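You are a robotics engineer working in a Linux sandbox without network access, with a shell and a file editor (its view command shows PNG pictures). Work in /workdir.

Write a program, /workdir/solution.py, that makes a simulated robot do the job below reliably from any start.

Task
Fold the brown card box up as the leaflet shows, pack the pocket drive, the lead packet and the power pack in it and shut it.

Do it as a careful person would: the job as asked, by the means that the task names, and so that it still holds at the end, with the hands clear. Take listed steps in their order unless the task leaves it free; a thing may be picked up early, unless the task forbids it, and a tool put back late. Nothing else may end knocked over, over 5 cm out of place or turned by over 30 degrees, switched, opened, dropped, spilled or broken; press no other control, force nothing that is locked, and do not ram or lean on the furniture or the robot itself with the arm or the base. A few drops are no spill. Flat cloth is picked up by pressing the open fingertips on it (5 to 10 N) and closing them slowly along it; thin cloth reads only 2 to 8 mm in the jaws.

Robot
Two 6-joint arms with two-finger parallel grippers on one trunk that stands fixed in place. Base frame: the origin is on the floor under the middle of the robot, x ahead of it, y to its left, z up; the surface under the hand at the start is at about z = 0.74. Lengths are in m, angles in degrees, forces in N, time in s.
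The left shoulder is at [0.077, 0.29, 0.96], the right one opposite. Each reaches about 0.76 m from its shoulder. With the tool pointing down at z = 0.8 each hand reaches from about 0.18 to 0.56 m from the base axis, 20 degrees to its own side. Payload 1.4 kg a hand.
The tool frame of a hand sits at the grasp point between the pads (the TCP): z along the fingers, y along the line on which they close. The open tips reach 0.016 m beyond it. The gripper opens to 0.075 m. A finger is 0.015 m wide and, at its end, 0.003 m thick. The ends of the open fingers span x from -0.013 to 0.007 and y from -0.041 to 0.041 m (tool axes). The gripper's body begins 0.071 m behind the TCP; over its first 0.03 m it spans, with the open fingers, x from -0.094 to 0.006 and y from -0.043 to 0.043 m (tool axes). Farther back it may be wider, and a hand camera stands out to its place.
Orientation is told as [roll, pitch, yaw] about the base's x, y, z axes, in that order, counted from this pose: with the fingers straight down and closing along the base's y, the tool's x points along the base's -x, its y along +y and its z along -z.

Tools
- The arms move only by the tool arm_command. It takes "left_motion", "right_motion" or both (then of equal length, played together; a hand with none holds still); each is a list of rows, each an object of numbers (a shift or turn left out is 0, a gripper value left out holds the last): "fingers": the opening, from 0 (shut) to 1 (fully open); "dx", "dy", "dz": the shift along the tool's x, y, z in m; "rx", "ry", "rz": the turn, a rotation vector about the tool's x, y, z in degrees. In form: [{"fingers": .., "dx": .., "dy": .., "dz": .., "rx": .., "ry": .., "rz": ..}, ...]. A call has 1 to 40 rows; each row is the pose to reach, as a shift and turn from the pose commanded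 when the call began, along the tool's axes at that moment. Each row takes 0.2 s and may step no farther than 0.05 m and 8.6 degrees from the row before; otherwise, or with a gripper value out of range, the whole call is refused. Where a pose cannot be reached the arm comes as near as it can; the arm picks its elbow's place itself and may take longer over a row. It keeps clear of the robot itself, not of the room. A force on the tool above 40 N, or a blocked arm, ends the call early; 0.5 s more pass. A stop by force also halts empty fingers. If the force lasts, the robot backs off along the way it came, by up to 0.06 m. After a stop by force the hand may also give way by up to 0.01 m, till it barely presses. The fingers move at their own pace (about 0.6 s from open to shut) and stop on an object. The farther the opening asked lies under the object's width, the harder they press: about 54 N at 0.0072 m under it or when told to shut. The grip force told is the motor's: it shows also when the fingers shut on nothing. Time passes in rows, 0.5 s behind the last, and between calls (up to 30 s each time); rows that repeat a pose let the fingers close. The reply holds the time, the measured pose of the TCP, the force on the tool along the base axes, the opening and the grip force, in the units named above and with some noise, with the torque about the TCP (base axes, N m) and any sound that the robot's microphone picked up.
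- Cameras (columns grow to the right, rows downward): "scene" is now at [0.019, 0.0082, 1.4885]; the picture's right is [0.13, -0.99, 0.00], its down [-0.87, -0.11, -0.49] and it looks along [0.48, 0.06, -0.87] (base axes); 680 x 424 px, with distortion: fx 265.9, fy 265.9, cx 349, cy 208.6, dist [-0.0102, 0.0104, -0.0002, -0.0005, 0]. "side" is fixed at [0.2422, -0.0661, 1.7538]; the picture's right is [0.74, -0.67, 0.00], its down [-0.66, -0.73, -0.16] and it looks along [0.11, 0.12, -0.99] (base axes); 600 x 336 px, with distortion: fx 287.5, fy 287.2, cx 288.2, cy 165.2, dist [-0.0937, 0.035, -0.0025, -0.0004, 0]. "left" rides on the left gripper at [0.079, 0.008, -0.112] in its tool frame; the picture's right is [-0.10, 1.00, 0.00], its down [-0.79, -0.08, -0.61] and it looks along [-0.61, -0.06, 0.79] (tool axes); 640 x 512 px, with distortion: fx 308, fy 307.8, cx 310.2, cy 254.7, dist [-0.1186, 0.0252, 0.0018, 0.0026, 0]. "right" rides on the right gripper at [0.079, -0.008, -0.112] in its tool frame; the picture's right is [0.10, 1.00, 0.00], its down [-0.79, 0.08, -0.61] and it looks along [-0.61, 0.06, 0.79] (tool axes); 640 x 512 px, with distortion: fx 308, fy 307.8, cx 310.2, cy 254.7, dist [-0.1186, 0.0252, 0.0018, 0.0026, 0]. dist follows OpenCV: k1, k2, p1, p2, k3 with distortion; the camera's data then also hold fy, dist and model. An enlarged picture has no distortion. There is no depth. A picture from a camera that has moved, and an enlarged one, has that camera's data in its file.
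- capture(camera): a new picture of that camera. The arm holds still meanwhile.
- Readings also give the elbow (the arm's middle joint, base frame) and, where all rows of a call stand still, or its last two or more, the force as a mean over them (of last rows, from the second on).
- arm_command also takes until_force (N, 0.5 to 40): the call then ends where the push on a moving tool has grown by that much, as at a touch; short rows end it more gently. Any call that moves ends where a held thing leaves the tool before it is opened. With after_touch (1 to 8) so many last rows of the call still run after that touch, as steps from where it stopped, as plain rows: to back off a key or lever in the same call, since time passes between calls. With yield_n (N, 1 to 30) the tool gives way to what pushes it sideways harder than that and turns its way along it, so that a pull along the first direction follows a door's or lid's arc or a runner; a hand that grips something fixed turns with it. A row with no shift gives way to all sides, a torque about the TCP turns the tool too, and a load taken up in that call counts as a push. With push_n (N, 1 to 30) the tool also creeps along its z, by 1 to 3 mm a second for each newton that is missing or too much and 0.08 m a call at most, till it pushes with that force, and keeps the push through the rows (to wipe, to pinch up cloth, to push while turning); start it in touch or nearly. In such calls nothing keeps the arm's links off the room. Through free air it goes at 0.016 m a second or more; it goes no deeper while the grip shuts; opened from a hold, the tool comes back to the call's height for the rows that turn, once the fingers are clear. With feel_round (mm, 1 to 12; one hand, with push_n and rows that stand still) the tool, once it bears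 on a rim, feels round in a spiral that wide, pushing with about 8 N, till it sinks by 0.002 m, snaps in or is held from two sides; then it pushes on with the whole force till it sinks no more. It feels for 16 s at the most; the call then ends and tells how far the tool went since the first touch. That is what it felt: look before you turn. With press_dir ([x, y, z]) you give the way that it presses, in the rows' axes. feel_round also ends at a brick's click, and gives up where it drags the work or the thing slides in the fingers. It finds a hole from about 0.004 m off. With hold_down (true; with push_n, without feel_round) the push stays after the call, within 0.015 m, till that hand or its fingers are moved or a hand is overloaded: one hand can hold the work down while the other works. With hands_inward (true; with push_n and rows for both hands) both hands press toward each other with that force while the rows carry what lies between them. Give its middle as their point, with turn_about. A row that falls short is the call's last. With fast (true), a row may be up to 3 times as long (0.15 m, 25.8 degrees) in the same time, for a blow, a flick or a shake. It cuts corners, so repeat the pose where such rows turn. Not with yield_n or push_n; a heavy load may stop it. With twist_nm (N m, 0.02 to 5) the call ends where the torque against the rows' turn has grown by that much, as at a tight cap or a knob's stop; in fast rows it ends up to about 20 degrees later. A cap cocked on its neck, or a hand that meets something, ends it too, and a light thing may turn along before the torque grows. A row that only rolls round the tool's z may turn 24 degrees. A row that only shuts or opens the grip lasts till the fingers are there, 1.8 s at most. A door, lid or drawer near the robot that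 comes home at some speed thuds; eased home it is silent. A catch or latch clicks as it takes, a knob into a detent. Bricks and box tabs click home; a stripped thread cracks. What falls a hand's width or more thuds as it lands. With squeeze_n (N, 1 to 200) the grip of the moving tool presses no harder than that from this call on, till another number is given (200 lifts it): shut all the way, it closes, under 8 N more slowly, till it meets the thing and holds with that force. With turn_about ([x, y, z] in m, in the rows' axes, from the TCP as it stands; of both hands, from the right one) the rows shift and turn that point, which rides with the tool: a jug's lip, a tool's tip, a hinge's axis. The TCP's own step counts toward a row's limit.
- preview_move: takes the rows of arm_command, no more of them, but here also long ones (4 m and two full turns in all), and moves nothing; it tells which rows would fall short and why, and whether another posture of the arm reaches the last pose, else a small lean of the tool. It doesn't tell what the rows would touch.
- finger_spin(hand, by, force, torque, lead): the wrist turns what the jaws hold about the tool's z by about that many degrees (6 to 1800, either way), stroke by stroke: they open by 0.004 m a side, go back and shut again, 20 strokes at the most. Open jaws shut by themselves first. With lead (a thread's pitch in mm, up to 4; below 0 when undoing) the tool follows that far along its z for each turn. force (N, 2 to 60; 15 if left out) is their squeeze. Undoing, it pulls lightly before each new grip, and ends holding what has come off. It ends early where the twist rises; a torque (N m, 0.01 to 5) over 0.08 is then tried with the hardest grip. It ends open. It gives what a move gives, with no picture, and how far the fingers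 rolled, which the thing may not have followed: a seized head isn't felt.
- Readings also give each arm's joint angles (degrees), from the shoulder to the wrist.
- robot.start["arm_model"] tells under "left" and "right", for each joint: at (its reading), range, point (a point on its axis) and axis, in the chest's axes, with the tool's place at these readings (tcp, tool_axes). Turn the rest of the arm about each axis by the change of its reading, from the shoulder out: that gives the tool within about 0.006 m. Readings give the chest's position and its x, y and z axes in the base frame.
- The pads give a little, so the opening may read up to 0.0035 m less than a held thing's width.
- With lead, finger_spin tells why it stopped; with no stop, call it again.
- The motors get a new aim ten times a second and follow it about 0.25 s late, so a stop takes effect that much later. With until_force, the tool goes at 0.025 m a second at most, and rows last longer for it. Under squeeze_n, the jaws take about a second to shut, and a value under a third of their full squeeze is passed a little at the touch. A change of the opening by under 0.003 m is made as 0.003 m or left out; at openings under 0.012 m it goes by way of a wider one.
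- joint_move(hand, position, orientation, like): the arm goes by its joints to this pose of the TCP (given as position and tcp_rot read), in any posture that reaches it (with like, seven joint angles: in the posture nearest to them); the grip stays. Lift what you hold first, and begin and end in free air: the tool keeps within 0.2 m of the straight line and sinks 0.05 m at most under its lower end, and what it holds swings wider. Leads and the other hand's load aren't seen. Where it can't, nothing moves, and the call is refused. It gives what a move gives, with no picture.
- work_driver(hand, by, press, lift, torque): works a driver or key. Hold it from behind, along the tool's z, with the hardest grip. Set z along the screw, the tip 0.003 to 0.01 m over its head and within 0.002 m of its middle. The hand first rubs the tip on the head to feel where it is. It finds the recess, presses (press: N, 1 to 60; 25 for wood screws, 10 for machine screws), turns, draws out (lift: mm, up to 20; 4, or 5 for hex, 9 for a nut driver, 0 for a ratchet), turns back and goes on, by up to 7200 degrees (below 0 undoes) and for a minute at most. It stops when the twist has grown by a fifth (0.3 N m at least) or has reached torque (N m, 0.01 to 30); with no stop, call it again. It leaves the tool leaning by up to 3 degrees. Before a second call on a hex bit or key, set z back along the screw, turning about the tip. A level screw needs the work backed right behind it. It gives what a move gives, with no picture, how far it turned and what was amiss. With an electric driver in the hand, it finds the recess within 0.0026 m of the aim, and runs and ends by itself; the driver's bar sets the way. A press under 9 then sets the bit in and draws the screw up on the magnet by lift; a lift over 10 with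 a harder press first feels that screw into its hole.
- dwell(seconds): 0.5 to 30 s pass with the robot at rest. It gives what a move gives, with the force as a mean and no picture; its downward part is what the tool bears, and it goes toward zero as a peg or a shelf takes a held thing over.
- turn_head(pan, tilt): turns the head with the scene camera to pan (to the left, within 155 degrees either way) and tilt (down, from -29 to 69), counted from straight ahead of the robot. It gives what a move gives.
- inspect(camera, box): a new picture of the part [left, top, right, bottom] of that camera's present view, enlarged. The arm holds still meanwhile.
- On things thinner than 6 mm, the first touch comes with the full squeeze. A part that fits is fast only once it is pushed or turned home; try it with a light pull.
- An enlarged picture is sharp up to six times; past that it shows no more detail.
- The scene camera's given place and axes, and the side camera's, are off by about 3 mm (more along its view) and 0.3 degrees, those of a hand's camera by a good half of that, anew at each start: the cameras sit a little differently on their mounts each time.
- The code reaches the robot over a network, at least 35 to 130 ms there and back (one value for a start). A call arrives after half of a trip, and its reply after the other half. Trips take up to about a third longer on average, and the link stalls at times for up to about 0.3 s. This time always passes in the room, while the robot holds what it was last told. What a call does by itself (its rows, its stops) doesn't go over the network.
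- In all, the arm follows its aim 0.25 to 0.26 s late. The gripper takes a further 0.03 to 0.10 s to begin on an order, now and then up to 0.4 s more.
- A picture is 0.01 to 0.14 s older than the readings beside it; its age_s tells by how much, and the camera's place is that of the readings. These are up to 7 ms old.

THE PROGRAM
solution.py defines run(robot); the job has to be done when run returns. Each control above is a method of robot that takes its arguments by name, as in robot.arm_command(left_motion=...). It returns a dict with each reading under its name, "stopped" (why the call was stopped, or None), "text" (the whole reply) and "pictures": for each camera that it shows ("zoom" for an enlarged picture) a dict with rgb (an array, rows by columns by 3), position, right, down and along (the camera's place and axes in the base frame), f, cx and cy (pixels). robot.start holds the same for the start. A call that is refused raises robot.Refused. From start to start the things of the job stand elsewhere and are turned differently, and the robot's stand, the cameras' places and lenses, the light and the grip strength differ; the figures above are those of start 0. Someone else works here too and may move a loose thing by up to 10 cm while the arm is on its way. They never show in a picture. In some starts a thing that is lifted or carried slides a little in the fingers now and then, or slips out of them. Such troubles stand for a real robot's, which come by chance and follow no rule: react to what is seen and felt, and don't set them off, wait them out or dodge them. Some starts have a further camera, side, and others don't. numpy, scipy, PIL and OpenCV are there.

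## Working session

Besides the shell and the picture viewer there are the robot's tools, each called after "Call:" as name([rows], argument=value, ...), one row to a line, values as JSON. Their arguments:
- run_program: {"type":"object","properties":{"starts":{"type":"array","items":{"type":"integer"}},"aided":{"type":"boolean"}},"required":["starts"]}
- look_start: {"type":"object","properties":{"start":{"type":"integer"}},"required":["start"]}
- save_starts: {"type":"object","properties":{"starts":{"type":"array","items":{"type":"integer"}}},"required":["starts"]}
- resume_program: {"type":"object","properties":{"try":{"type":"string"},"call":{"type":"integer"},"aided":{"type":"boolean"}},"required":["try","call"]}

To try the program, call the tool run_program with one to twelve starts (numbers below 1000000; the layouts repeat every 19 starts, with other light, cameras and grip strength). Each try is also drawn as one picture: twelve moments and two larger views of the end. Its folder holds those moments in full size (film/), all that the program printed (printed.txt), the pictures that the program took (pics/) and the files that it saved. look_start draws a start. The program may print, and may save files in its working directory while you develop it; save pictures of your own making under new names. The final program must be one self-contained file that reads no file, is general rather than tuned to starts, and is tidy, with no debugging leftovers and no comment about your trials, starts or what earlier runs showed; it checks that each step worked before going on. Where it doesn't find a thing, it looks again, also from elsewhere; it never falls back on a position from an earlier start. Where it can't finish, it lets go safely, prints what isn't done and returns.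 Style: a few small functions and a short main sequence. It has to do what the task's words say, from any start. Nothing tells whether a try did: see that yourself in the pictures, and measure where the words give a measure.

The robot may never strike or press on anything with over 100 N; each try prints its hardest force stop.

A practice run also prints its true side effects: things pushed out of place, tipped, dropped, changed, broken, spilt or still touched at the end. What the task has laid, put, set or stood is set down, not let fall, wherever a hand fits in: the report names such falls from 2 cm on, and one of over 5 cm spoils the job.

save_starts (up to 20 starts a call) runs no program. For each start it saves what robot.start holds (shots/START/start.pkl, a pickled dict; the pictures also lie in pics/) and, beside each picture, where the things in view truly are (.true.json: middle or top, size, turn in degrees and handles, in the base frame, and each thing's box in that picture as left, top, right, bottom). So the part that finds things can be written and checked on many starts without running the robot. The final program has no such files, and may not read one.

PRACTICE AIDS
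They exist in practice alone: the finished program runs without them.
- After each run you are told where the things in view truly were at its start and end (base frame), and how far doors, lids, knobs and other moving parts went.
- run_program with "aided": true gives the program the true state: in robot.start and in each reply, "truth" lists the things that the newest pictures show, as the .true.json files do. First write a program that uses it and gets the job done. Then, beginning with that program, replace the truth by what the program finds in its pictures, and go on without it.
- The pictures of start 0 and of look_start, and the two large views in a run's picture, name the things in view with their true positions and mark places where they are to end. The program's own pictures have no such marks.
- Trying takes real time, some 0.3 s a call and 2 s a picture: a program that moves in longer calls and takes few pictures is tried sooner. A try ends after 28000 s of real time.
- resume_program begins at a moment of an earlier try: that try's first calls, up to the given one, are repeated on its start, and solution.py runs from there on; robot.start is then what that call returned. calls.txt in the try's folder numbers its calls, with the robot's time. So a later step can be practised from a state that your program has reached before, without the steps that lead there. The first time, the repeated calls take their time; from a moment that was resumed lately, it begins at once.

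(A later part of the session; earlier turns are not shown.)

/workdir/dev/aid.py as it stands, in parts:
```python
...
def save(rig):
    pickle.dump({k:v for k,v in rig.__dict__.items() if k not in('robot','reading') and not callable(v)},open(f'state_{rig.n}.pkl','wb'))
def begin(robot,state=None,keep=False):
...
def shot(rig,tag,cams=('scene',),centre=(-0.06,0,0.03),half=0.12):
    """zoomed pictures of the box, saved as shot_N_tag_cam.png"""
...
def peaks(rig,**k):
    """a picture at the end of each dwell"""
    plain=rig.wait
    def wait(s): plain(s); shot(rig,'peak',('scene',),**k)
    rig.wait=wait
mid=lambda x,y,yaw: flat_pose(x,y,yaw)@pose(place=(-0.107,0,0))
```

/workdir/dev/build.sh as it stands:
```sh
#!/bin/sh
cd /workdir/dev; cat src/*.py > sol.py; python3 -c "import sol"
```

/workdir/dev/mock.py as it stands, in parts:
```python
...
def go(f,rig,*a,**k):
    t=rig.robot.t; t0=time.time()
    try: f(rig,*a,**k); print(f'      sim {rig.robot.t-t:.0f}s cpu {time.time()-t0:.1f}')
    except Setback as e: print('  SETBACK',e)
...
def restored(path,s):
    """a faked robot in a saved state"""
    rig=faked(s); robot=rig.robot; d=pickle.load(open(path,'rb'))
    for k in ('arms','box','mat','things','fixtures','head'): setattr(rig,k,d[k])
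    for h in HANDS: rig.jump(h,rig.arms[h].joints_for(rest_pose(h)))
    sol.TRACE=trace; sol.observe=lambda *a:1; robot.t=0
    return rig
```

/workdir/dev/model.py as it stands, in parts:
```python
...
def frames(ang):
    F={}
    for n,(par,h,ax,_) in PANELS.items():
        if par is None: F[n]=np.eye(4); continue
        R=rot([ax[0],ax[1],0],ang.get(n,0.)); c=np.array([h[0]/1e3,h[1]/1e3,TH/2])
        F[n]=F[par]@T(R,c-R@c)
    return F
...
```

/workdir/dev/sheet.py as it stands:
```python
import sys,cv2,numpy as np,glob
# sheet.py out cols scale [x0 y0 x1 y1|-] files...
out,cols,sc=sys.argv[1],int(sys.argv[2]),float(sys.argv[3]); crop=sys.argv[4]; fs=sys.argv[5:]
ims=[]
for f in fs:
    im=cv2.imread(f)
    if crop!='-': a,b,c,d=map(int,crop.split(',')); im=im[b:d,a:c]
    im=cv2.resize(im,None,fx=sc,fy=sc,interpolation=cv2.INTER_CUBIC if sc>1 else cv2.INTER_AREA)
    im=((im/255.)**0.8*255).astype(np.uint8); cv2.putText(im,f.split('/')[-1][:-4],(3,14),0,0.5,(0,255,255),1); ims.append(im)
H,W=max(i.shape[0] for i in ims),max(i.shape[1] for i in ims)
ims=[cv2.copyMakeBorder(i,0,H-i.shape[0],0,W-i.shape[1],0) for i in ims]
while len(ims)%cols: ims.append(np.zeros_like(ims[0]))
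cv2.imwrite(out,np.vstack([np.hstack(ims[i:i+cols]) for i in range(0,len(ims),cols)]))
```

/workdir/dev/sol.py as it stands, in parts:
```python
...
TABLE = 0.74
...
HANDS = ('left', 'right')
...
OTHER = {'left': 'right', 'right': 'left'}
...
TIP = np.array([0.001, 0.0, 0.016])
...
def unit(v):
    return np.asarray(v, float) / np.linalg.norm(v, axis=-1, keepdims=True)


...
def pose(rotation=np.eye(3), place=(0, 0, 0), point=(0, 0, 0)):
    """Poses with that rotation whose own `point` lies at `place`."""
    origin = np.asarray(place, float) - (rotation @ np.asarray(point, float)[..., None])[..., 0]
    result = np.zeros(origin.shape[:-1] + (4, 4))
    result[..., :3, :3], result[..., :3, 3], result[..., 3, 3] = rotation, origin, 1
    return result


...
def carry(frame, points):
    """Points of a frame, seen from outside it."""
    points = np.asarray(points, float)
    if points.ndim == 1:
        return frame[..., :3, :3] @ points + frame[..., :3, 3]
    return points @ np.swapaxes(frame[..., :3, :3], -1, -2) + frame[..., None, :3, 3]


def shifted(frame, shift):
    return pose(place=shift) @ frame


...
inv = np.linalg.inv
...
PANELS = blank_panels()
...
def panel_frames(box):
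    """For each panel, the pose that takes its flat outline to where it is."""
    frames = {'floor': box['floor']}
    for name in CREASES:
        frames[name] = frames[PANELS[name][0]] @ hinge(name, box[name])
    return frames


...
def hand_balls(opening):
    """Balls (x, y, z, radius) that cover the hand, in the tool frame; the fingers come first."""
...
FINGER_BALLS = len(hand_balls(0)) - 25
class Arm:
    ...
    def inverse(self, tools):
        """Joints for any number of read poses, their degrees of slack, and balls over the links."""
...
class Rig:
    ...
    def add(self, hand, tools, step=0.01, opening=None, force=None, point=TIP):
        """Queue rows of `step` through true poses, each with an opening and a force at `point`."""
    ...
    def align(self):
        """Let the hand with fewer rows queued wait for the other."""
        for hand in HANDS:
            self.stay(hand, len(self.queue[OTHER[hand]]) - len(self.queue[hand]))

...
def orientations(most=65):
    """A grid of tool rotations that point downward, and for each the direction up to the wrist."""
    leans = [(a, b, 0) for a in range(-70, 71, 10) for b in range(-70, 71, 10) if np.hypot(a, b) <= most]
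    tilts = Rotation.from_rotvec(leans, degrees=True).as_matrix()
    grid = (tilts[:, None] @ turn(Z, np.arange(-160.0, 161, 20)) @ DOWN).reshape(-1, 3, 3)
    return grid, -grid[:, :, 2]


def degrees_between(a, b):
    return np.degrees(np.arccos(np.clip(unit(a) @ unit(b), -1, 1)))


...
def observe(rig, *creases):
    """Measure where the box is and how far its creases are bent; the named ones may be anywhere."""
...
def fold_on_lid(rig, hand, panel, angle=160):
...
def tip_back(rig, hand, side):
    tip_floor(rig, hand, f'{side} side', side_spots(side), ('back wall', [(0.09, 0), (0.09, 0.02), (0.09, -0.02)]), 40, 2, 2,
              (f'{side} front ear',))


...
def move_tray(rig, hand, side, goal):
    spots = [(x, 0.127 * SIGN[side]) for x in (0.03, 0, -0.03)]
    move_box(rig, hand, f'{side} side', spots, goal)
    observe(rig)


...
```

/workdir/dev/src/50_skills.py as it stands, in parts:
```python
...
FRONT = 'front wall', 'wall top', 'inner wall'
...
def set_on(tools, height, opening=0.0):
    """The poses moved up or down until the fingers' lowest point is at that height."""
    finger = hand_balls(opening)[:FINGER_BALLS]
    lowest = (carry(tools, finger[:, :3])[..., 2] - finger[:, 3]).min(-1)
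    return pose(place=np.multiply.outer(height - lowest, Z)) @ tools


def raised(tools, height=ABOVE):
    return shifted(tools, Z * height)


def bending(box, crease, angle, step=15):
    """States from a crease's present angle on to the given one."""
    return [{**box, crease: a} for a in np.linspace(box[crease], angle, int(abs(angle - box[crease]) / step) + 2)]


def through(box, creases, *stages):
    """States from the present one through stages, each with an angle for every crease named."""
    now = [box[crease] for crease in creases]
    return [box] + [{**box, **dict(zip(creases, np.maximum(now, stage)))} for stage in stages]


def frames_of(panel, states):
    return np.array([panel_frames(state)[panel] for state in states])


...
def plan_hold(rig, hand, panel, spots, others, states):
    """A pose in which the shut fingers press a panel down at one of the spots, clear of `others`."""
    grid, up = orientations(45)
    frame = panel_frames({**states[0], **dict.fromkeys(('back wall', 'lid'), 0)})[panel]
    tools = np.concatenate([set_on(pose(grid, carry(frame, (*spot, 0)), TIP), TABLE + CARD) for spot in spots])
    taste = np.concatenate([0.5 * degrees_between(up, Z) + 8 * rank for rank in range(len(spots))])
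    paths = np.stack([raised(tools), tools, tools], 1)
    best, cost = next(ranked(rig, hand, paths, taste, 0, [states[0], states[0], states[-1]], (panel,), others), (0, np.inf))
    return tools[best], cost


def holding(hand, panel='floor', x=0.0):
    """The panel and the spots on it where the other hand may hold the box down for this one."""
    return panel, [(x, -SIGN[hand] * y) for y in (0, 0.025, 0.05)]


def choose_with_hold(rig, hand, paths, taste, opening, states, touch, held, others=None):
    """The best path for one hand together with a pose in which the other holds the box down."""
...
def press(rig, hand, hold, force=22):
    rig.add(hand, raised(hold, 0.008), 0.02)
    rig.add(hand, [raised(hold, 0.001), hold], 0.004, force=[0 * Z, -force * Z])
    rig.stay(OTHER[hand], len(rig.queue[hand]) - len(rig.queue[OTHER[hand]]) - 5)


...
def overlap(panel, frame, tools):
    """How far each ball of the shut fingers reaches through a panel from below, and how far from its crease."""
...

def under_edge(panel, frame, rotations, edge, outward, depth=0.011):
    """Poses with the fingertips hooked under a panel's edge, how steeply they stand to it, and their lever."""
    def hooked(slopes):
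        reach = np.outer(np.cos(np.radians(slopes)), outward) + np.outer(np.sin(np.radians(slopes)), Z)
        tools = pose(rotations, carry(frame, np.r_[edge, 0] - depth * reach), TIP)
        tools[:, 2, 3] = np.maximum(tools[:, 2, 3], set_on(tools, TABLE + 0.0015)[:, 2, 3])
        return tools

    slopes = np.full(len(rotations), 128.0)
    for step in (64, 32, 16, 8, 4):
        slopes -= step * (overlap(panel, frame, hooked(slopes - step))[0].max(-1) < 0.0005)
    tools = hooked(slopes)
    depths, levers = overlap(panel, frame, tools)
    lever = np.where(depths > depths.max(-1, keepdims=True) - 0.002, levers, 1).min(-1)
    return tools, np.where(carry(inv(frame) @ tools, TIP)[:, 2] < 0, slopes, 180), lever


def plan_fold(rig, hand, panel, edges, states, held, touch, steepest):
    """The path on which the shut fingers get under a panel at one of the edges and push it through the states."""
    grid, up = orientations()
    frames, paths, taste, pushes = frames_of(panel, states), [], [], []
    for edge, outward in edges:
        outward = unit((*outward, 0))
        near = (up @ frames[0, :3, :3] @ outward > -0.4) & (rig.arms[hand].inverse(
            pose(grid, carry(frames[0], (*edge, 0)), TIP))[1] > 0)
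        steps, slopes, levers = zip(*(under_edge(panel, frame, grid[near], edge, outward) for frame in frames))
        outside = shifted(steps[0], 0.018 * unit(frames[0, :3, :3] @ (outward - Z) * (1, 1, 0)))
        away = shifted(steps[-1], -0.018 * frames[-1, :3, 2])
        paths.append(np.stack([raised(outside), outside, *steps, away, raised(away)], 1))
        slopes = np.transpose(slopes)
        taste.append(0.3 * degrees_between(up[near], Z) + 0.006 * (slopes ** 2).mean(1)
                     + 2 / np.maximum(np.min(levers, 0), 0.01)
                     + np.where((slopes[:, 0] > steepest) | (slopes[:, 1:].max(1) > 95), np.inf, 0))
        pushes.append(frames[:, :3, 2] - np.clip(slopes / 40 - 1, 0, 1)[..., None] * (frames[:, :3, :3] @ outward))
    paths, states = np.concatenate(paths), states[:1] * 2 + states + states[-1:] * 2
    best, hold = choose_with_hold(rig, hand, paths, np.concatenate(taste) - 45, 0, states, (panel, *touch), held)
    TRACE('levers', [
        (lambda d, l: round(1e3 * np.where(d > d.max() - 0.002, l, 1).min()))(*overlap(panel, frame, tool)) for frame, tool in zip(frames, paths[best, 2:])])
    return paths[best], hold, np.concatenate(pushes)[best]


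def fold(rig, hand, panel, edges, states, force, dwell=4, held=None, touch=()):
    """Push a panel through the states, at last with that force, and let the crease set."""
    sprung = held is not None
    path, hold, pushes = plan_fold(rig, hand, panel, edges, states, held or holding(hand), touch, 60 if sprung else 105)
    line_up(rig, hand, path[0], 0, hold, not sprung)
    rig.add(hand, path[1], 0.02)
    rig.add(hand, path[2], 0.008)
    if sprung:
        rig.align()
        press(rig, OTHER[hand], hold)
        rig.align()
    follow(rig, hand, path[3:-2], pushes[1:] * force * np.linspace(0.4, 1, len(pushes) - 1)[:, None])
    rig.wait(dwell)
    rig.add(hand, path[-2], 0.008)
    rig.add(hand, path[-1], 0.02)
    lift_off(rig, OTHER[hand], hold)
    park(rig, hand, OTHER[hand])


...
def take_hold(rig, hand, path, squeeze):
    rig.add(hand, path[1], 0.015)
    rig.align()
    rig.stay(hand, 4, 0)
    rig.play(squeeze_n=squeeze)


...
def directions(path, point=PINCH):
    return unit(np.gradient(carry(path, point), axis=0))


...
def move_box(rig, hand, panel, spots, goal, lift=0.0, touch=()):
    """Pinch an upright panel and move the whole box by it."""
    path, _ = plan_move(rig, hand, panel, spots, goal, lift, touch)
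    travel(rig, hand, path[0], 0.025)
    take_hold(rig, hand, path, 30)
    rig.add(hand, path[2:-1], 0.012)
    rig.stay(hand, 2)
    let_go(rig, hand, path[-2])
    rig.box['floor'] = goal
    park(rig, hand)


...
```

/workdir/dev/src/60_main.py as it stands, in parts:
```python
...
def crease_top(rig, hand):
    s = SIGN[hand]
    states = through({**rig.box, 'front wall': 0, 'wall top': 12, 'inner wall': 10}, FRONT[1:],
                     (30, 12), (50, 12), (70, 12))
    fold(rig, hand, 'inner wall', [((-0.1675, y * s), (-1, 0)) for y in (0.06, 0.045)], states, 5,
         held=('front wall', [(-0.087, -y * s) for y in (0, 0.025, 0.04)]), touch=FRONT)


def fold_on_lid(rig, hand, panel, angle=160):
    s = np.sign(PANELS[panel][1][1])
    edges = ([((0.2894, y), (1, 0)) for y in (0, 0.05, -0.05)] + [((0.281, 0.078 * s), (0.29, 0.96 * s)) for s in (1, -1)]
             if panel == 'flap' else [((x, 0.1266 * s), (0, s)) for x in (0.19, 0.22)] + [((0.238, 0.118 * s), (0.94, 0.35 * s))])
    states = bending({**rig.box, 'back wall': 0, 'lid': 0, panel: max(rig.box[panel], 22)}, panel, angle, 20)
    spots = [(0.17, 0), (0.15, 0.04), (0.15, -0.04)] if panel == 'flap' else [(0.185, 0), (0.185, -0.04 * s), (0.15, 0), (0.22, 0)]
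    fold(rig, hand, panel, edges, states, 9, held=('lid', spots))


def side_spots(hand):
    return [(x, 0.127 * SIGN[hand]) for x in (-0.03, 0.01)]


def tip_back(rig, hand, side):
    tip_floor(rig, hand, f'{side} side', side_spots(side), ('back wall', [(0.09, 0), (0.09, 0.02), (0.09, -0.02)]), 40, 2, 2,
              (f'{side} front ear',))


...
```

Call:
resume_program(try="038_start2", call=232, aided=true)

```text
start 2: the program ran to its end; ended at 567 s after 43 calls; force stops 0; side effects: none; picture: runs/039_start2/film.png
truly, at the start (base frame, m): brown card box middle [0.31, -0.031, 0.741], turned -88.0 degrees; pocket drive middle [0.456, -0.272, 0.748], turned -26.0 degrees; brown card box inside top [0.312, -0.031, 0.743], turned -88.0 degrees; lead packet middle [0.261, -0.271, 0.751], turned -156.0 degrees; power pack middle [0.306, 0.197, 0.753], turned 28.0 degrees; brown card box left side middle [0.307, 0.087, 0.741], turned to 0.0 degrees (shut 90.0, open 0.0); brown card box left front ear middle [0.209, 0.084, 0.741], turned to -0.0 degrees (shut 90.0, open 0.0); brown card box front wall middle [0.214, -0.034, 0.741], turned to -0.0 degrees (shut 90.0, open 0.0); brown card box wall top middle [0.19, -0.034, 0.741], turned to -0.0 degrees (shut 90.0, open 0.0); brown card box inner wall middle [0.165, -0.035, 0.741], turned to 0.0 degrees (shut 90.0, open 0.0); brown card box right side middle [0.314, -0.149, 0.741], turned to 0.0 degrees (shut 90.0, open 0.0); brown card box left back ear middle [0.402, 0.09, 0.741], turned to 0.0 degrees (shut 90.0, open 0.0); brown card box right back ear middle [0.409, -0.146, 0.741], turned to 0.0 degrees (shut 90.0, open 0.0); brown card box back wall middle [0.406, -0.028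, 0.741], turned to -0.0 degrees (shut 90.0, open 0.0); brown card box right front ear middle [0.216, -0.152, 0.741], turned to -0.0 degrees (shut 90.0, open 0.0); brown card box right lid wing middle [0.502, -0.134, 0.741], turned to 0.0 degrees (shut 90.0, open 0.0)
truly, at the end (base frame, m): brown card box middle [0.292, -0.116, 0.741], turned -38.0 degrees; pocket drive middle [0.448, -0.294, 0.748], turned 0.0 degrees; brown card box inside top [0.294, -0.115, 0.743], turned -38.0 degrees; lead packet middle [0.294, -0.296, 0.751], turned 180.0 degrees; power pack middle [0.306, 0.197, 0.753], turned 28.0 degrees; brown card box wall top middle [0.248, -0.172, 0.785], turned to 84.1 degrees (shut 90.0, open 0.0); brown card box right front ear middle [0.303, -0.215, 0.763], turned to 89.5 degrees (shut 90.0, open 0.0); brown card box front wall middle [0.246, -0.174, 0.763], turned to 89.3 degrees (shut 90.0, open 0.0); brown card box inner wall middle [0.251, -0.169, 0.764], turned to 94.9 degrees (shut 90.0, open 0.0); brown card box right side middle [0.368, -0.176, 0.763], turned to 89.6 degrees (shut 90.0, open 0.0); blue usb lead middle [0.355, 0.265, 0.743]; red usb lead middle [0.355, 0.307, 0.743]; blue usb plug middle [0.2, 0.278, 0.744], turned -90.0 degrees; red usb plug middle [0.2, 0.32, 0.744], turned -90.0 degrees; usb hub middle [0.273, 0.45, 0.764], turned -90.0 degrees; drive bank middle [0.412, 0.45, 0.785], turned -90.0 degrees
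truly, parts that move: brown card box left side turns from 90 (shut) to 0 (open) degrees: 0 at the start, 0 to 89 on the way, 88.7 at the end; brown card box left front ear turns from 90 (shut) to 0 (open) degrees: -0 at the start, -0 to -0 on the way, -0 at the end; brown card box front wall turns from 90 (shut) to 0 (open) degrees: -0 at the start, -0 to 89.3 on the way, 89.3 at the end; brown card box wall top turns from 90 (shut) to 0 (open) degrees: -0 at the start, -0 to 84.1 on the way, 84.1 at the end; brown card box inner wall turns from 90 (shut) to 0 (open) degrees: 0 at the start, 0 to 94.9 on the way, 94.9 at the end; brown card box right side turns from 90 (shut) to 0 (open) degrees: 0 at the start, 0 to 89.6 on the way, 89.6 at the end; brown card box left back ear turns from 90 (shut) to 0 (open) degrees: 0 at the start, 0 to 89.9 on the way, 89.9 at the end; brown card box right back ear turns from 90 (shut) to 0 (open) degrees: 0 at the start, 0 to 83.9 on the way, 83.9 at the end
  plan r rs 5 up -17,-1 cam -98,0 tip 31,-97,21 | False
237 SEEN 0.81 bw=9 fw=88 iw=95 lbe=90 lfe=87 ls=90 rbe=87 rfe=96 rs=89 wt=85 at [275.8 -73.9] 25.0
  plan l lw 66 up 6,52 cam -100,9 tip 190,123,2 | up -16,7 cam -69,70 tip 185,0,3
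levers [34, 34, 28, 27, 27, 24, 23, 22]
243 peak: TRUE bw=9 lbe=90 ls=89 rbe=84 rs=90 box [ 2.9 -3.7] -0 (0.753, 9)
247 SEEN 0.81 bw=8 fw=88 iw=95 lbe=90 lfe=87 ls=90 rbe=87 rfe=97 rs=89 wt=86 at [276.2 -76. ] 24.8 TRUE rbe=84
  plan r rw 65 up -41,-51 cam -87,47 tip 190,-122,3 | up 0,0 cam -82,-58 tip 185,0,2
levers [33, 27, 27, 27, 25, 24, 23, 22]
253 peak: TRUE bw=9 iw=95 lbe=90 ls=89 rbe=84 rs=90 rw=154 box [3.4 0.6] 0 (0.753, 9)
257 SEEN 0.82 bw=7 fw=88 iw=94 lbe=91 lfe=86 ls=90 rbe=87 rfe=96 rs=89 rw=90 wt=87 at [275.  -74.5] 24.8 TRUE rbe=84
  plan r rs 0 up 0,-1 cam -100,0 tip 29,-97,21 | False
262 SEEN 0.79 bw=8 fw=88 iw=95 lbe=90 lfe=85 ls=89 rbe=86 rfe=96 rs=90 rw=89 wt=87 at [ 289.3 -115.5] 51.8 TRUE rfe=90
  plan l flap 64 up 51,40 cam -38,90 tip 285,50,3 | up 0,0 cam 3,100 tip 170,0,2
levers [34, 33, 28, 28, 28, 25, 24, 23, 22]
268 peak: TRUE bw=9 flap=169 lbe=90 ls=89 rbe=84 rs=90 rw=90 box [ 2.7 -2.6] 0 (0.753, 9)
272 SEEN 0.79 bw=8 flap=99 fw=87 iw=97 lbe=91 lfe=84 ls=89 lw=3 rbe=87 rfe=95 rs=90 rw=89 wt=85 at [ 289.1 -115.4] 51.7
275 end: TRUE fw=89 iw=95 rfe=90 rs=90 wt=84 box [ 1.4 -2.7] 0
```

```bash
cd /workdir; python dev/sheet.py /tmp/a.png 3 0.75 - runs/039_start2/shot_*
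```

```text
(no output)
```

View /tmp/a.png

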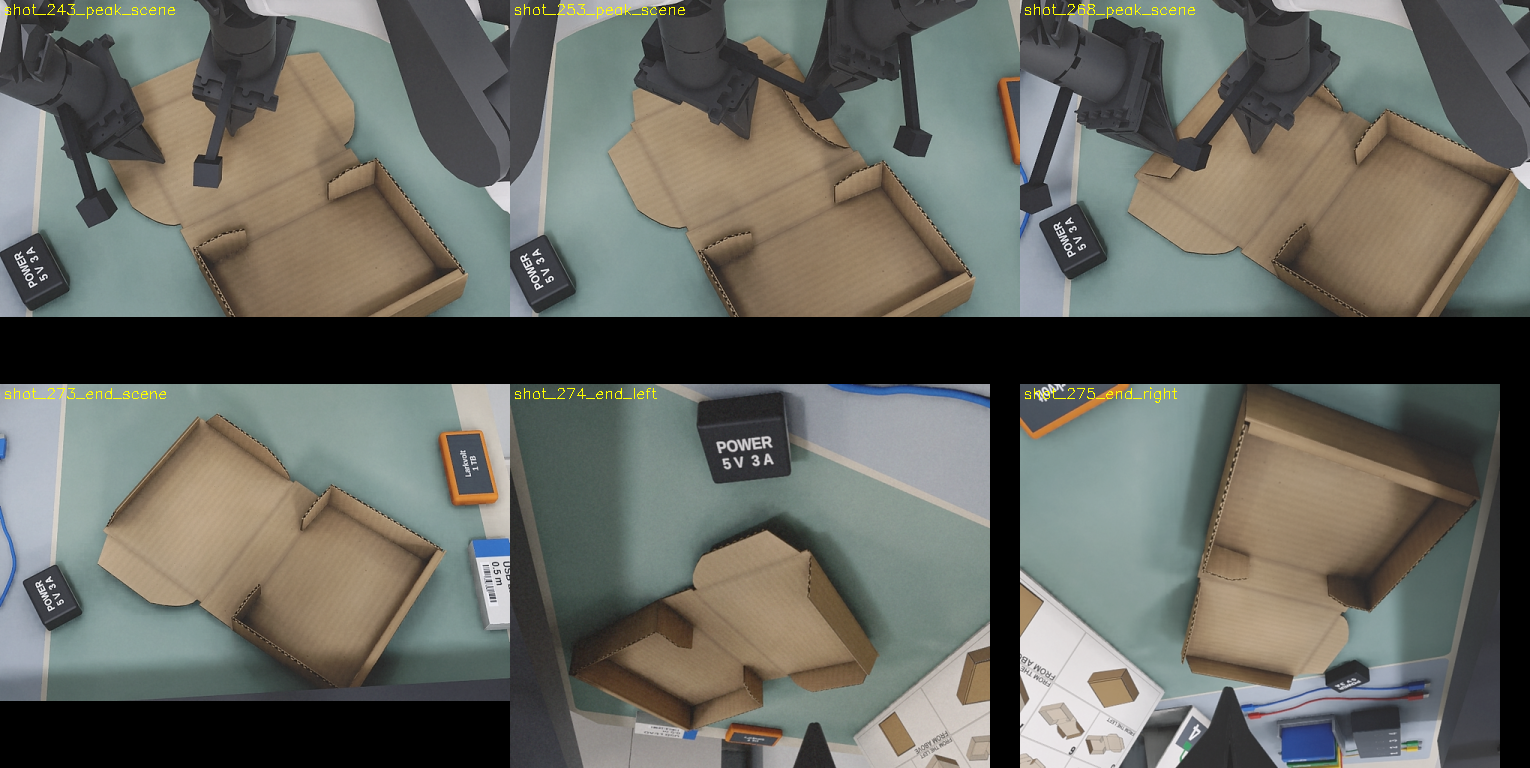

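```bash
cd /workdir; cat > /tmp/t10.py <<'E'
import sys; sys.path.insert(0,'/workdir/dev')
from mock import *
plain=sol.choose_with_hold
def spy(rig,hand,paths,taste,opening,states,touch,held,others=None):
    best,hold=plain(rig,hand,paths,taste,opening,states,touch,held,others)
    panel=touch[0]; L=inv(rig.place)@paths[best,2]
    # outline of the finger toward the card: outward distance of its nearest point at each height
    out=X if panel=='flap' else Y*np.sign(PANELS[panel][1][1])
    B=hand_balls(0)[:FINGER_BALLS]; c=carry(L,B[:,:3]); r=B[:,3]
    prof=[min([c[i]@out-np.sqrt(r[i]**2-(c[i,2]-z)**2) for i in range(len(r)) if abs(c[i,2]-z)<r[i]],default=np.nan)*1e3 for z in np.arange(0.004,0.03,0.004)]
    print('   profile',np.array(prof))
    return best,hold
sol.choose_with_hold=spy
for st,h,p,a in ((237,'left','left wing',152),(247,'right','right wing',152),(262,'left','flap',168)):
    rig=restored(f'/workdir/runs/039_start2/state_{st}.pkl',2); go(fold_on_lid,rig,h,p,a)
E
python /tmp/t10.py
```

```text
  plan l lw 66 up 6,52 cam -100,9 tip 190,123,2 | up -16,7 cam -69,70 tip 185,0,3
   profile [121.  122.3 122.8 124.6 126.1 125.7 127.6]
levers [34, 34, 28, 27, 27, 24, 23, 22]
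      sim 22s cpu 1.4
  plan r rw 65 up -41,-51 cam -87,47 tip 190,-122,3 | up 0,0 cam -82,-58 tip 185,0,2
   profile [120.  120.2 122.1 124.5 127.9 126.9 129.3]
levers [33, 27, 27, 27, 25, 24, 23, 22]
      sim 23s cpu 0.8
  plan l flap 64 up 51,40 cam -38,90 tip 285,50,3 | up 0,0 cam 3,100 tip 170,0,2
   profile [282.7 283.2 284.9 287.1 289.7 289.3 291.6]
levers [34, 33, 28, 28, 28, 25, 24, 23, 22]
      sim 22s cpu 1.4
```

```bash
cd /workdir; python - <<'E'
p='dev/src/50_skills.py'; s=open(p).read()
s=s.replace("""    frame = panel_frames({**states[0], **dict.fromkeys(('back wall', 'lid'), 0)})[panel]
""","""    frame = panel_frames(states[-1])[panel]
""").replace("[states[0], states[0], states[-1]], (panel,), others)","[states[0], states[3], states[-1]], (panel,), others)")
s=s.replace("for step in (64, 32, 16, 8, 4):","for step in (64, 32, 16, 8, 4, 2):")
s=s.replace('''def plan_fold(rig, hand, panel, edges, states, held, touch, steepest):''','''def plan_fold(rig, hand, panel, edges, states, held, touch, sprung):''')
s=s.replace('''        steps, slopes, levers = zip(*(under_edge(panel, frame, grid[near], edge, outward) for frame in frames))
''','''        depths = [carry(frames[0], (*edge, 0))[2] - TABLE + 0.004 if sprung else 0.011] + [0.011] * len(frames)
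        steps, slopes, levers = zip(*(under_edge(panel, frame, grid[near], edge, outward, depth)
                                      for frame, depth in zip(frames, depths)))
''')
s=s.replace('''                     + 2 / np.maximum(np.min(levers, 0), 0.01)
                     + np.where((slopes[:, 0] > steepest) | (slopes[:, 1:].max(1) > 95), np.inf, 0))''','''                     + 2 / np.maximum(np.min(levers, 0), 0.01) + 1.5 * (slopes[:, 0] - 70) * sprung
                     + np.where((slopes[:, 0] > (85 if sprung else 105)) | (slopes[:, 1:].max(1) > 95), np.inf, 0))''')
s=s.replace("held or holding(hand), touch, 60 if sprung else 105)","held or holding(hand), touch, sprung)")
s=s.replace('''    if sprung:
        rig.align()
        press(rig, OTHER[hand], hold)
''','''    if sprung:
        rig.add(hand, raised(path[2], -0.003), 0.003, force=-8 * Z)
        rig.align()
        high, flat = frames_of(held[0], states[:2])
        rig.add(OTHER[hand], pose(hold[:3, :3], carry(high @ inv(flat) @ hold, TIP) + 0.006 * Z, TIP), 0.02)
        rig.add(OTHER[hand], raised(hold, 0.008), 0.007)
        press(rig, OTHER[hand], hold)
''')
open(p,'w').write(s)
p='dev/src/60_main.py'; s=open(p).read()
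s=s.replace("states = bending({**rig.box, 'back wall': 0, 'lid': 0, panel: max(rig.box[panel], 22)}, panel, angle, 20)","states = [rig.box] + bending({**rig.box, 'back wall': 0, 'lid': 0, panel: max(rig.box[panel], 45)}, panel, angle, 20)")
s=s.replace("(0.09, -0.02)]), 40, 2, 2,","(0.09, -0.02)]), 56, 2.5, 2,")
s=s.replace('''    states = through({**rig.box, 'front wall': 0, 'wall top': 12, 'inner wall': 10}, FRONT[1:],
                     (30, 12), (50, 12), (70, 12))
''','''    states = [rig.box] + [{**rig.box, **dict(zip(FRONT, (0, angle, 12)))} for angle in (25, 40, 55, 70)]
''')
open(p,'w').write(s)
E
sh dev/build.sh; cat > /tmp/t10.py <<'E'
import sys; sys.path.insert(0,'/workdir/dev')
from mock import *
plain=sol.choose_with_hold
def spy(rig,hand,paths,taste,opening,states,touch,held,others=None):
    best,hold=plain(rig,hand,paths,taste,opening,states,touch,held,others)
    panel=touch[0]; L=inv(rig.place)@paths[best,2]
    out=X if panel=='flap' else -X if panel=='inner wall' else Y*np.sign(PANELS[panel][1][1])
    B=hand_balls(0)[:FINGER_BALLS]; c=carry(L,B[:,:3]); r=B[:,3]
    prof=[min([c[i]@out-np.sqrt(r[i]**2-(c[i,2]-z)**2) for i in range(len(r)) if abs(c[i,2]-z)<r[i]],default=np.nan)*1e3 for z in np.arange(0.004,0.05,0.006)]
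    print('   profile',np.array(prof))
    return best,hold
sol.choose_with_hold=spy
rig=restored(f'/workdir/runs/036_start2/state_216.pkl',2); go(tip_back,rig,'right','right')
for st,h,p,a in ((237,'left','left wing',152),(247,'right','right wing',152),(262,'left','flap',168)):
    rig=restored(f'/workdir/runs/039_start2/state_{st}.pkl',2); rig.box['back wall']=19; go(fold_on_lid,rig,h,p,a)
E
python /tmp/t10.py; ls runs/03[123]*/state*
```

```text
  plan r rs 54 up -31,-1 cam -95,1 tip 18,-97,31 | up 39,31 cam -90,-7 tip 90,0,5
   profile [ nan  nan  nan  nan  nan 93.  92.6 91.2]
      sim 24s cpu 0.5
  plan l lw 36 up -9,85 cam -99,0 tip 198,101,7 | up 0,0 cam -9,100 tip 185,0,2
   profile [  nan 100.  104.9 110.  114.6 118.8 123.2 124.7]
levers [39, 25, 25, 24, 22, 21, 20, 19]
      sim 27s cpu 1.2
  plan r rw 70 up -59,-55 cam -70,71 tip 220,-109,4 | up 0,0 cam -97,-26 tip 185,0,2
   profile [107.  108.9 112.2 115.7 119.  122.5 124.9 126.8]
levers [46, 24, 25, 23, 23, 22, 21, 20]
      sim 26s cpu 0.8
  plan l flap 4 up 60,47 cam -41,87 tip 262,15,33 | up 0,0 cam 3,100 tip 170,0,2
   profile [  nan   nan   nan   nan   nan 259.4 262.5 265.9]
levers [38, 26, 26, 26, 24, 24, 23, 22, 21]
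      sim 26s cpu 1.4
runs/031_start2/state_104.pkl
runs/031_start2/state_114.pkl
runs/031_start2/state_123.pkl
runs/031_start2/state_128.pkl
runs/031_start2/state_137.pkl
runs/031_start2/state_145.pkl
runs/031_start2/state_177.pkl
runs/031_start2/state_81.pkl
runs/031_start2/state_90.pkl
runs/031_start2/state_95.pkl
runs/032_start2/state_179.pkl
runs/033_start2/state_123.pkl
runs/033_start2/state_128.pkl
runs/033_start2/state_137.pkl
runs/033_start2/state_145.pkl
runs/033_start2/state_181.pkl
```

```bash
cd /workdir; python - <<'E'
p='dev/src/50_skills.py'; s=open(p).read()
a=s.index("def under_edge("); b=s.index("def fold(")
s=s[:a]+'''def deepest(panel, frame, poses, count):
    """For each candidate, the greatest share from 0 to 1 at which its pose stays clear under a panel."""
    shares = np.zeros(count)
    for step in 0.5 ** np.arange(1, 6):
        shares += step * (overlap(panel, frame, poses(shares + step))[0].max(-1) < 0.0005)
    return shares


def under_edge(panel, frame, rotations, edge, outward, depth=0.011):
    """Poses with the fingertips hooked under a panel's edge, how steeply they stand to it, and their lever."""
    def hooked(shares):
        slopes = np.radians(128 * (1 - shares))
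        reach = np.outer(np.cos(slopes), outward) + np.outer(np.sin(slopes), Z)
        tools = pose(rotations, carry(frame, np.r_[edge, 0] - depth * reach), TIP)
        tools[:, 2, 3] = np.maximum(tools[:, 2, 3], set_on(tools, TABLE + 0.0015)[:, 2, 3])
        return tools

    shares = deepest(panel, frame, hooked, len(rotations))
    tools = hooked(shares)
    depths, levers = overlap(panel, frame, tools)
    lever = np.where(depths > depths.max(-1, keepdims=True) - 0.002, levers, 1).min(-1)
    return tools, np.where(carry(inv(frame) @ tools, TIP)[:, 2] < 0, 128 * (1 - shares), 180), lever


def under_raised(panel, frame, floor, rotations, edge, outward):
    """Poses with the fingertips on the table under a raised panel, and how far under it they get (0 to 1)."""
    def planted(shares):
        return set_on(pose(rotations, carry(floor, np.r_[edge, 0] - np.outer(shares, 0.02 * outward)), TIP), TABLE + 0.0015)

    shares = deepest(panel, frame, planted, len(rotations))
    return planted(shares), shares


def plan_fold(rig, hand, panel, edges, states, held, touch, sprung):
    """The path on which the shut fingers get under a panel at one of the edges and push it through the states."""
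    grid, up = orientations()
    frames, paths, taste, pushes = frames_of(panel, states), [], [], []
    for edge, outward in edges:
        outward = unit((*outward, 0))
        near = (up @ frames[0, :3, :3] @ outward > -0.4) & (rig.arms[hand].inverse(
            pose(grid, carry(frames[0], (*edge, 0)), TIP))[1] > 0)
        steps, slopes, levers = map(np.array, zip(*(under_edge(panel, frame, grid[near], edge, outward) for frame in frames)))
        cost = 0.3 * degrees_between(up[near], Z) + 0.006 * (slopes ** 2).mean(0) + 2 / np.maximum(levers.min(0), 0.01)
        if sprung:
            steps[0], shares = under_raised(panel, frames[0], rig.place, grid[near], edge, outward)
            cost += np.where(shares > 0.4, 60 * (1 - shares), np.inf)
        outside = shifted(steps[0], (0.018 + 0.012 * sprung) * unit(frames[0, :3, :3] @ (outward - Z * (not sprung)) * (1, 1, 0)))
        away = shifted(steps[-1], -0.018 * frames[-1, :3, 2])
        paths.append(np.stack([raised(outside), outside, *steps, away, raised(away)], 1))
        taste.append(np.where((slopes[0] > 105) | (slopes[1:].max(0) > 95), np.inf, cost))
        pushes.append(frames[:, :3, 2] - np.clip(slopes.T / 40 - 1, 0, 1)[..., None] * (frames[:, :3, :3] @ outward))
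    paths, states = np.concatenate(paths), states[:1] * 2 + states + states[-1:] * 2
    best, hold = choose_with_hold(rig, hand, paths, np.concatenate(taste) - 45, 0, states, (panel, *touch), held)
    return paths[best], hold, np.concatenate(pushes)[best]


'''+s[b:]
open(p,'w').write(s)
p='dev/src/60_main.py'; s=open(p).read()
s=s.replace("max(rig.box[panel], 45)","max(rig.box[panel], 55)")
open(p,'w').write(s)
E
sh dev/build.sh; sed -i 's/^rig=restored.*tip_back.*$/rig=restored("\/workdir\/runs\/031_start2\/state_137.pkl",2); print(angles_text(rig.box)); go(crease_top,rig,"right")/' /tmp/t10.py; python /tmp/t10.py; grep SEEN runs/033_start2/printed.txt
```

```text
fw=23 lbe=92 lfe=76 ls=47 rbe=85 rfe=75 rs=78 rw=3
  plan r iw 74 up -37,-8 cam 0,100 tip -159,-60,2 | up 14,11 cam -63,78 tip -87,0,2
   profile [156.9 158.4 159.7 160.4 161.  160.4 159.3 158.1]
      sim 24s cpu 0.8
  plan l lw 76 up -16,75 cam -97,-1 tip 220,107,4 | up -16,7 cam -41,90 tip 185,0,3
   profile [107.3 107.4 114.2 115.4 118.6 121.7 124.9 125.4]
      sim 26s cpu 1.0
  plan r rw 87 up -59,-55 cam -70,71 tip 220,-109,4 | up 0,0 cam -97,-26 tip 185,0,2
   profile [107.1 109.  112.3 115.8 119.1 122.6 125.  126.8]
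      sim 26s cpu 0.7
  plan l flap 72 up 60,27 cam -7,96 tip 275,59,3 | up 0,0 cam 3,100 tip 170,0,2
   profile [274.1 275.1 278.1 280.7 283.1 285.  285.9 287.2]
      sim 25s cpu 1.4
123 SEEN 0.91 lbe=88 lfe=91 ls=47 rbe=87 rfe=77 rs=82 at [326.3 -52.8] 2.9
128 SEEN 0.90 lbe=85 lfe=91 ls=46 rbe=86 rfe=76 rs=81 rw=3 at [359.7 -52. ] 49.2
137 SEEN 0.85 fw=22 lbe=86 lfe=90 ls=45 rbe=85 rfe=74 rs=80 rw=3 at [363.5 -49.4] 50.5
145 SEEN 0.89 fw=15 iw=8 lbe=86 lfe=90 ls=45 rbe=85 rfe=75 rs=78 rw=3 wt=29 at [363.7 -46.1] 51.6 TRUE iw=1 wt=36
181 SEEN 0.50 fw=92 iw=92 lbe=86 lfe=89 ls=83 rbe=82 rfe=88 rs=82 wt=90 at [361.2 -43. ] 52.8 TRUE iw=34 wt=55 rfe=82 fw=50
```

```bash
cd /workdir; cat > solution.py <<'E'
import sys; sys.path.insert(0,'/workdir/dev')
from aid import *
import aid
def run(robot):
    rig=begin(robot,'/workdir/runs/036_start2/state_216.pkl',keep=True)
    peaks(rig,centre=(0.15,0,0.02),half=0.16)
    try:
        tip_back(rig,'right','right'); rig.box['back wall']=19; observe(rig,'back wall')
        move_tray(rig,'right','right',mid(0.37,-0.03,25))
        for h in HANDS:
            fold_on_lid(rig,h,f'{h} wing',152); rig.box[f'{h} wing']=85; observe(rig,f'{h} wing')
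        move_tray(rig,'right','right',mid(0.355,-0.03,52))
        fold_on_lid(rig,'left','flap',170); rig.box['flap']=90; observe(rig,'flap')
        shot(rig,'end',('scene','left','right'),centre=(0.12,0,0.02),half=0.18)
    except Setback as e: print('SETBACK',e); save(rig)
E
```

```text
(no output)
```

Call:
resume_program(try="036_start2", call=216, aided=true)

```text
start 2: the program ran to its end; ended at 481 s after 16 calls; force stops 0; side effects: none; picture: runs/040_start2/film.png
truly, at the start (base frame, m): brown card box middle [0.31, -0.031, 0.741], turned -88.0 degrees; pocket drive middle [0.456, -0.272, 0.748], turned -26.0 degrees; brown card box inside top [0.312, -0.031, 0.743], turned -88.0 degrees; lead packet middle [0.261, -0.271, 0.751], turned -156.0 degrees; power pack middle [0.306, 0.197, 0.753], turned 28.0 degrees; brown card box left side middle [0.307, 0.087, 0.741], turned to 0.0 degrees (shut 90.0, open 0.0); brown card box left front ear middle [0.209, 0.084, 0.741], turned to -0.0 degrees (shut 90.0, open 0.0); brown card box front wall middle [0.214, -0.034, 0.741], turned to -0.0 degrees (shut 90.0, open 0.0); brown card box wall top middle [0.19, -0.034, 0.741], turned to -0.0 degrees (shut 90.0, open 0.0); brown card box inner wall middle [0.165, -0.035, 0.741], turned to 0.0 degrees (shut 90.0, open 0.0); brown card box right side middle [0.314, -0.149, 0.741], turned to 0.0 degrees (shut 90.0, open 0.0); brown card box left back ear middle [0.402, 0.09, 0.741], turned to 0.0 degrees (shut 90.0, open 0.0); brown card box right back ear middle [0.409, -0.146, 0.741], turned to 0.0 degrees (shut 90.0, open 0.0); brown card box back wall middle [0.406, -0.028, 0.741], turned to -0.0 degrees (shut 90.0, open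 0.0); brown card box right front ear middle [0.216, -0.152, 0.741], turned to -0.0 degrees (shut 90.0, open 0.0); brown card box right lid wing middle [0.502, -0.134, 0.741], turned to 0.0 degrees (shut 90.0, open 0.0)
truly, at the end (base frame, m): brown card box middle [0.276, -0.076, 0.741], turned -65.0 degrees; pocket drive middle [0.448, -0.294, 0.748], turned 0.0 degrees; brown card box inside top [0.278, -0.075, 0.743], turned -65.0 degrees; lead packet middle [0.294, -0.296, 0.751], turned 180.0 degrees; power pack middle [0.306, 0.197, 0.753], turned 28.0 degrees; blue usb lead middle [0.355, 0.265, 0.743]; brown card box right side middle [0.318, -0.163, 0.763], turned to 89.9 degrees (shut 90.0, open 0.0); red usb lead middle [0.355, 0.307, 0.743]; brown card box right front ear middle [0.242, -0.169, 0.763], turned to 89.5 degrees (shut 90.0, open 0.0); blue usb plug middle [0.2, 0.278, 0.744], turned -90.0 degrees; red usb plug middle [0.2, 0.32, 0.744], turned -90.0 degrees; brown card box wall top middle [0.212, -0.106, 0.785], turned to 84.1 degrees (shut 90.0, open 0.0); usb hub middle [0.273, 0.45, 0.764], turned -90.0 degrees; drive bank middle [0.412, 0.45, 0.785], turned -90.0 degrees; brown card box right back ear middle [0.373, -0.11, 0.763], turned to 84.0 degrees (shut 90.0, open 0.0); brown card box inner wall middle [0.216, -0.104, 0.764], turned to 94.9 degrees (shut 90.0, open 0.0)
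truly, parts that move: brown card box left side turns from 90 (shut) to 0 (open) degrees: 0 at the start, 0 to 90.6 on the way, 89.1 at the end; brown card box left front ear turns from 90 (shut) to 0 (open) degrees: -0 at the start, -0 to 89.5 on the way, 89.5 at the end; brown card box front wall turns from 90 (shut) to 0 (open) degrees: -0 at the start, -0 to 89.3 on the way, 89.3 at the end; brown card box wall top turns from 90 (shut) to 0 (open) degrees: -0 at the start, -0 to 84.1 on the way, 84.1 at the end; brown card box inner wall turns from 90 (shut) to 0 (open) degrees: 0 at the start, 0 to 94.9 on the way, 94.9 at the end; brown card box right side turns from 90 (shut) to 0 (open) degrees: 0 at the start, 0 to 89.9 on the way, 89.9 at the end; brown card box left back ear turns from 90 (shut) to 0 (open) degrees: 0 at the start, 0 to 89.9 on the way, 89.9 at the end; brown card box right back ear turns from 90 (shut) to 0 (open) degrees: 0 at the start, 0 to 84.1 on the way, 84 at the end
  plan r rs 54 up -31,-1 cam -95,1 tip 18,-97,31 | up 39,31 cam -90,-7 tip 90,0,5
222 peak: TRUE bw=19 fw=89 iw=95 lbe=90 ls=90 lid=11 rbe=84 rs=89 wt=84 box [18.  -8.4] 2 (0.787, 30)
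227 SEEN 0.87 bw=4 fw=88 iw=92 lbe=89 lfe=90 ls=90 rbe=84 rfe=93 rs=90 wt=82 at [369.1 -42.4] 52.4 TRUE iw=95
  plan r rs 5 up -17,-1 cam -98,0 tip 31,-97,21 | False
232 SEEN 0.78 bw=3 fw=88 iw=91 lbe=90 lfe=90 ls=90 rbe=87 rfe=95 rs=90 wt=84 at [273.4 -75.5] 25.2 TRUE iw=95
SETBACK the hands have no clear way to the left wing
```

```bash
cd /workdir; python dev/sheet.py /tmp/a.png 2 1 - runs/037_start2/shot_* runs/040_start2/shot_*
```

```text
(no output)
```

View /tmp/a.png

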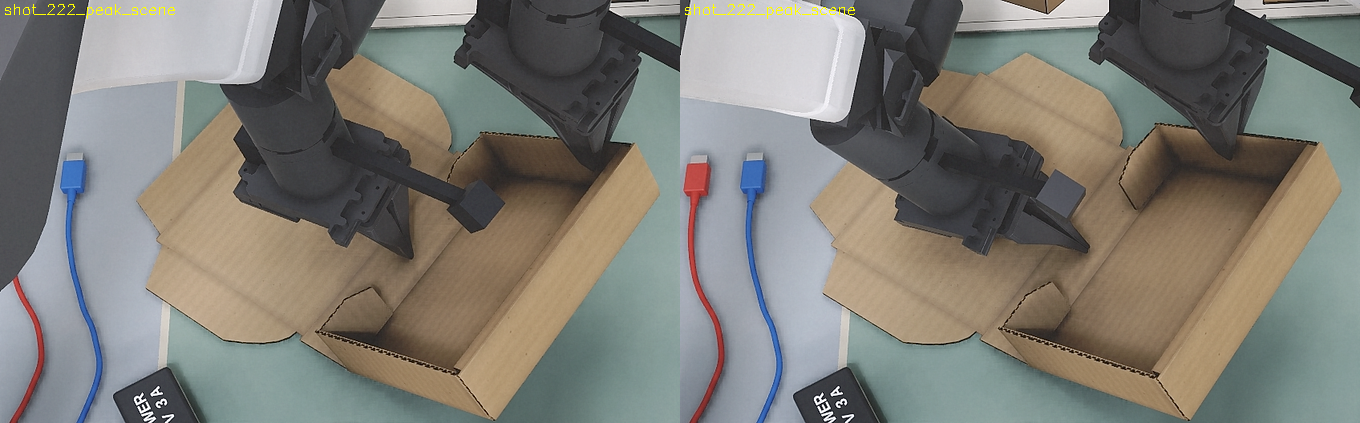

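```bash
cd /workdir; cat > /tmp/t9.py <<'E'
import sys; sys.path.insert(0,'/workdir/dev')
from mock import *
for place in (None,mid(0.37,-0.03,25)):
  for wall,us in (('back wall',0.095),('lid',0.135)):
    for h,s in (('right','right'),('left','left'),('right','left')):
      out=[]
      for x in (-0.05,-0.035,-0.01):
        rig=restored('/workdir/runs/036_start2/state_216.pkl',2)
        if place is not None: rig.box['floor']=place
        out.append(cost(tip_floor,rig,h,f'{s} side',[(x,0.127*SIGN[s])],(wall,[(us,0),(us,0.02),(us,-0.02),(us,0.04*-SIGN[h])]),52,2.5,2,(f'{s} front ear',)) if wall=='back wall' else '')
      out.append(cost(tip_floor,rig,h,'front wall',[(-0.105,0),(-0.105,-0.03),(-0.105,0.03)],(wall,[(us,0),(us,0.02),(us,-0.02),(us,0.04*-SIGN[h])]),52,2.5,2,FRONT) if wall=='back wall' else '')
      if wall=='back wall': print(place is None,h,s,*out)
E
python /tmp/t9.py
```

```text
True right right    -   97   39    -
True left left   75   81   71    -
True right left    -  154  208    -
False right right  119   34   27    -
False left left   61   62   56    -
False right left    -    -    -    -
```

```bash
cd /workdir; python - <<'E'
p='dev/src/50_skills.py'; s=open(p).read()
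s=s.replace('''    take_hold(rig, hand, path, 30)
    forces = directions(path[1:-1]) * force''','''    take_hold(rig, hand, path, 18)
    forces = directions(path[1:-1]) * force''')
open(p,'w').write(s)
p='dev/src/60_main.py'; s=open(p).read()
s=s.replace("for x in (-0.03, 0.01)]","for x in (-0.035, -0.015)]").replace("[(0.09, 0), (0.09, 0.02), (0.09, -0.02)]), 56, 2.5, 2,","[(0.093, y) for y in (0, 0.02, -0.02, 0.04)]), 52, 4, 2,")
open(p,'w').write(s)
E
sh dev/build.sh; cat > solution.py <<'E'
import sys; sys.path.insert(0,'/workdir/dev')
from aid import *
import aid
def run(robot):
    rig=begin(robot,'/workdir/runs/040_start2/state_232.pkl',keep=True); aid.VERBOSE=True
    peaks(rig,centre=(0.15,0,0.02),half=0.16)
    try:
        tip_back(rig,'right','right'); rig.box['back wall']=19; observe(rig,'back wall'); aid.VERBOSE=False
        for h in HANDS:
            fold_on_lid(rig,h,f'{h} wing',152); rig.box[f'{h} wing']=85; observe(rig,f'{h} wing')
        move_tray(rig,'right','right',mid(0.355,-0.03,52))
        fold_on_lid(rig,'left','flap',170); rig.box['flap']=90; observe(rig,'flap')
        shot(rig,'end',('scene','left','right'),centre=(0.12,0,0.02),half=0.18)
    except Setback as e: print('SETBACK',e); save(rig)
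E
```

```text
(no output)
```

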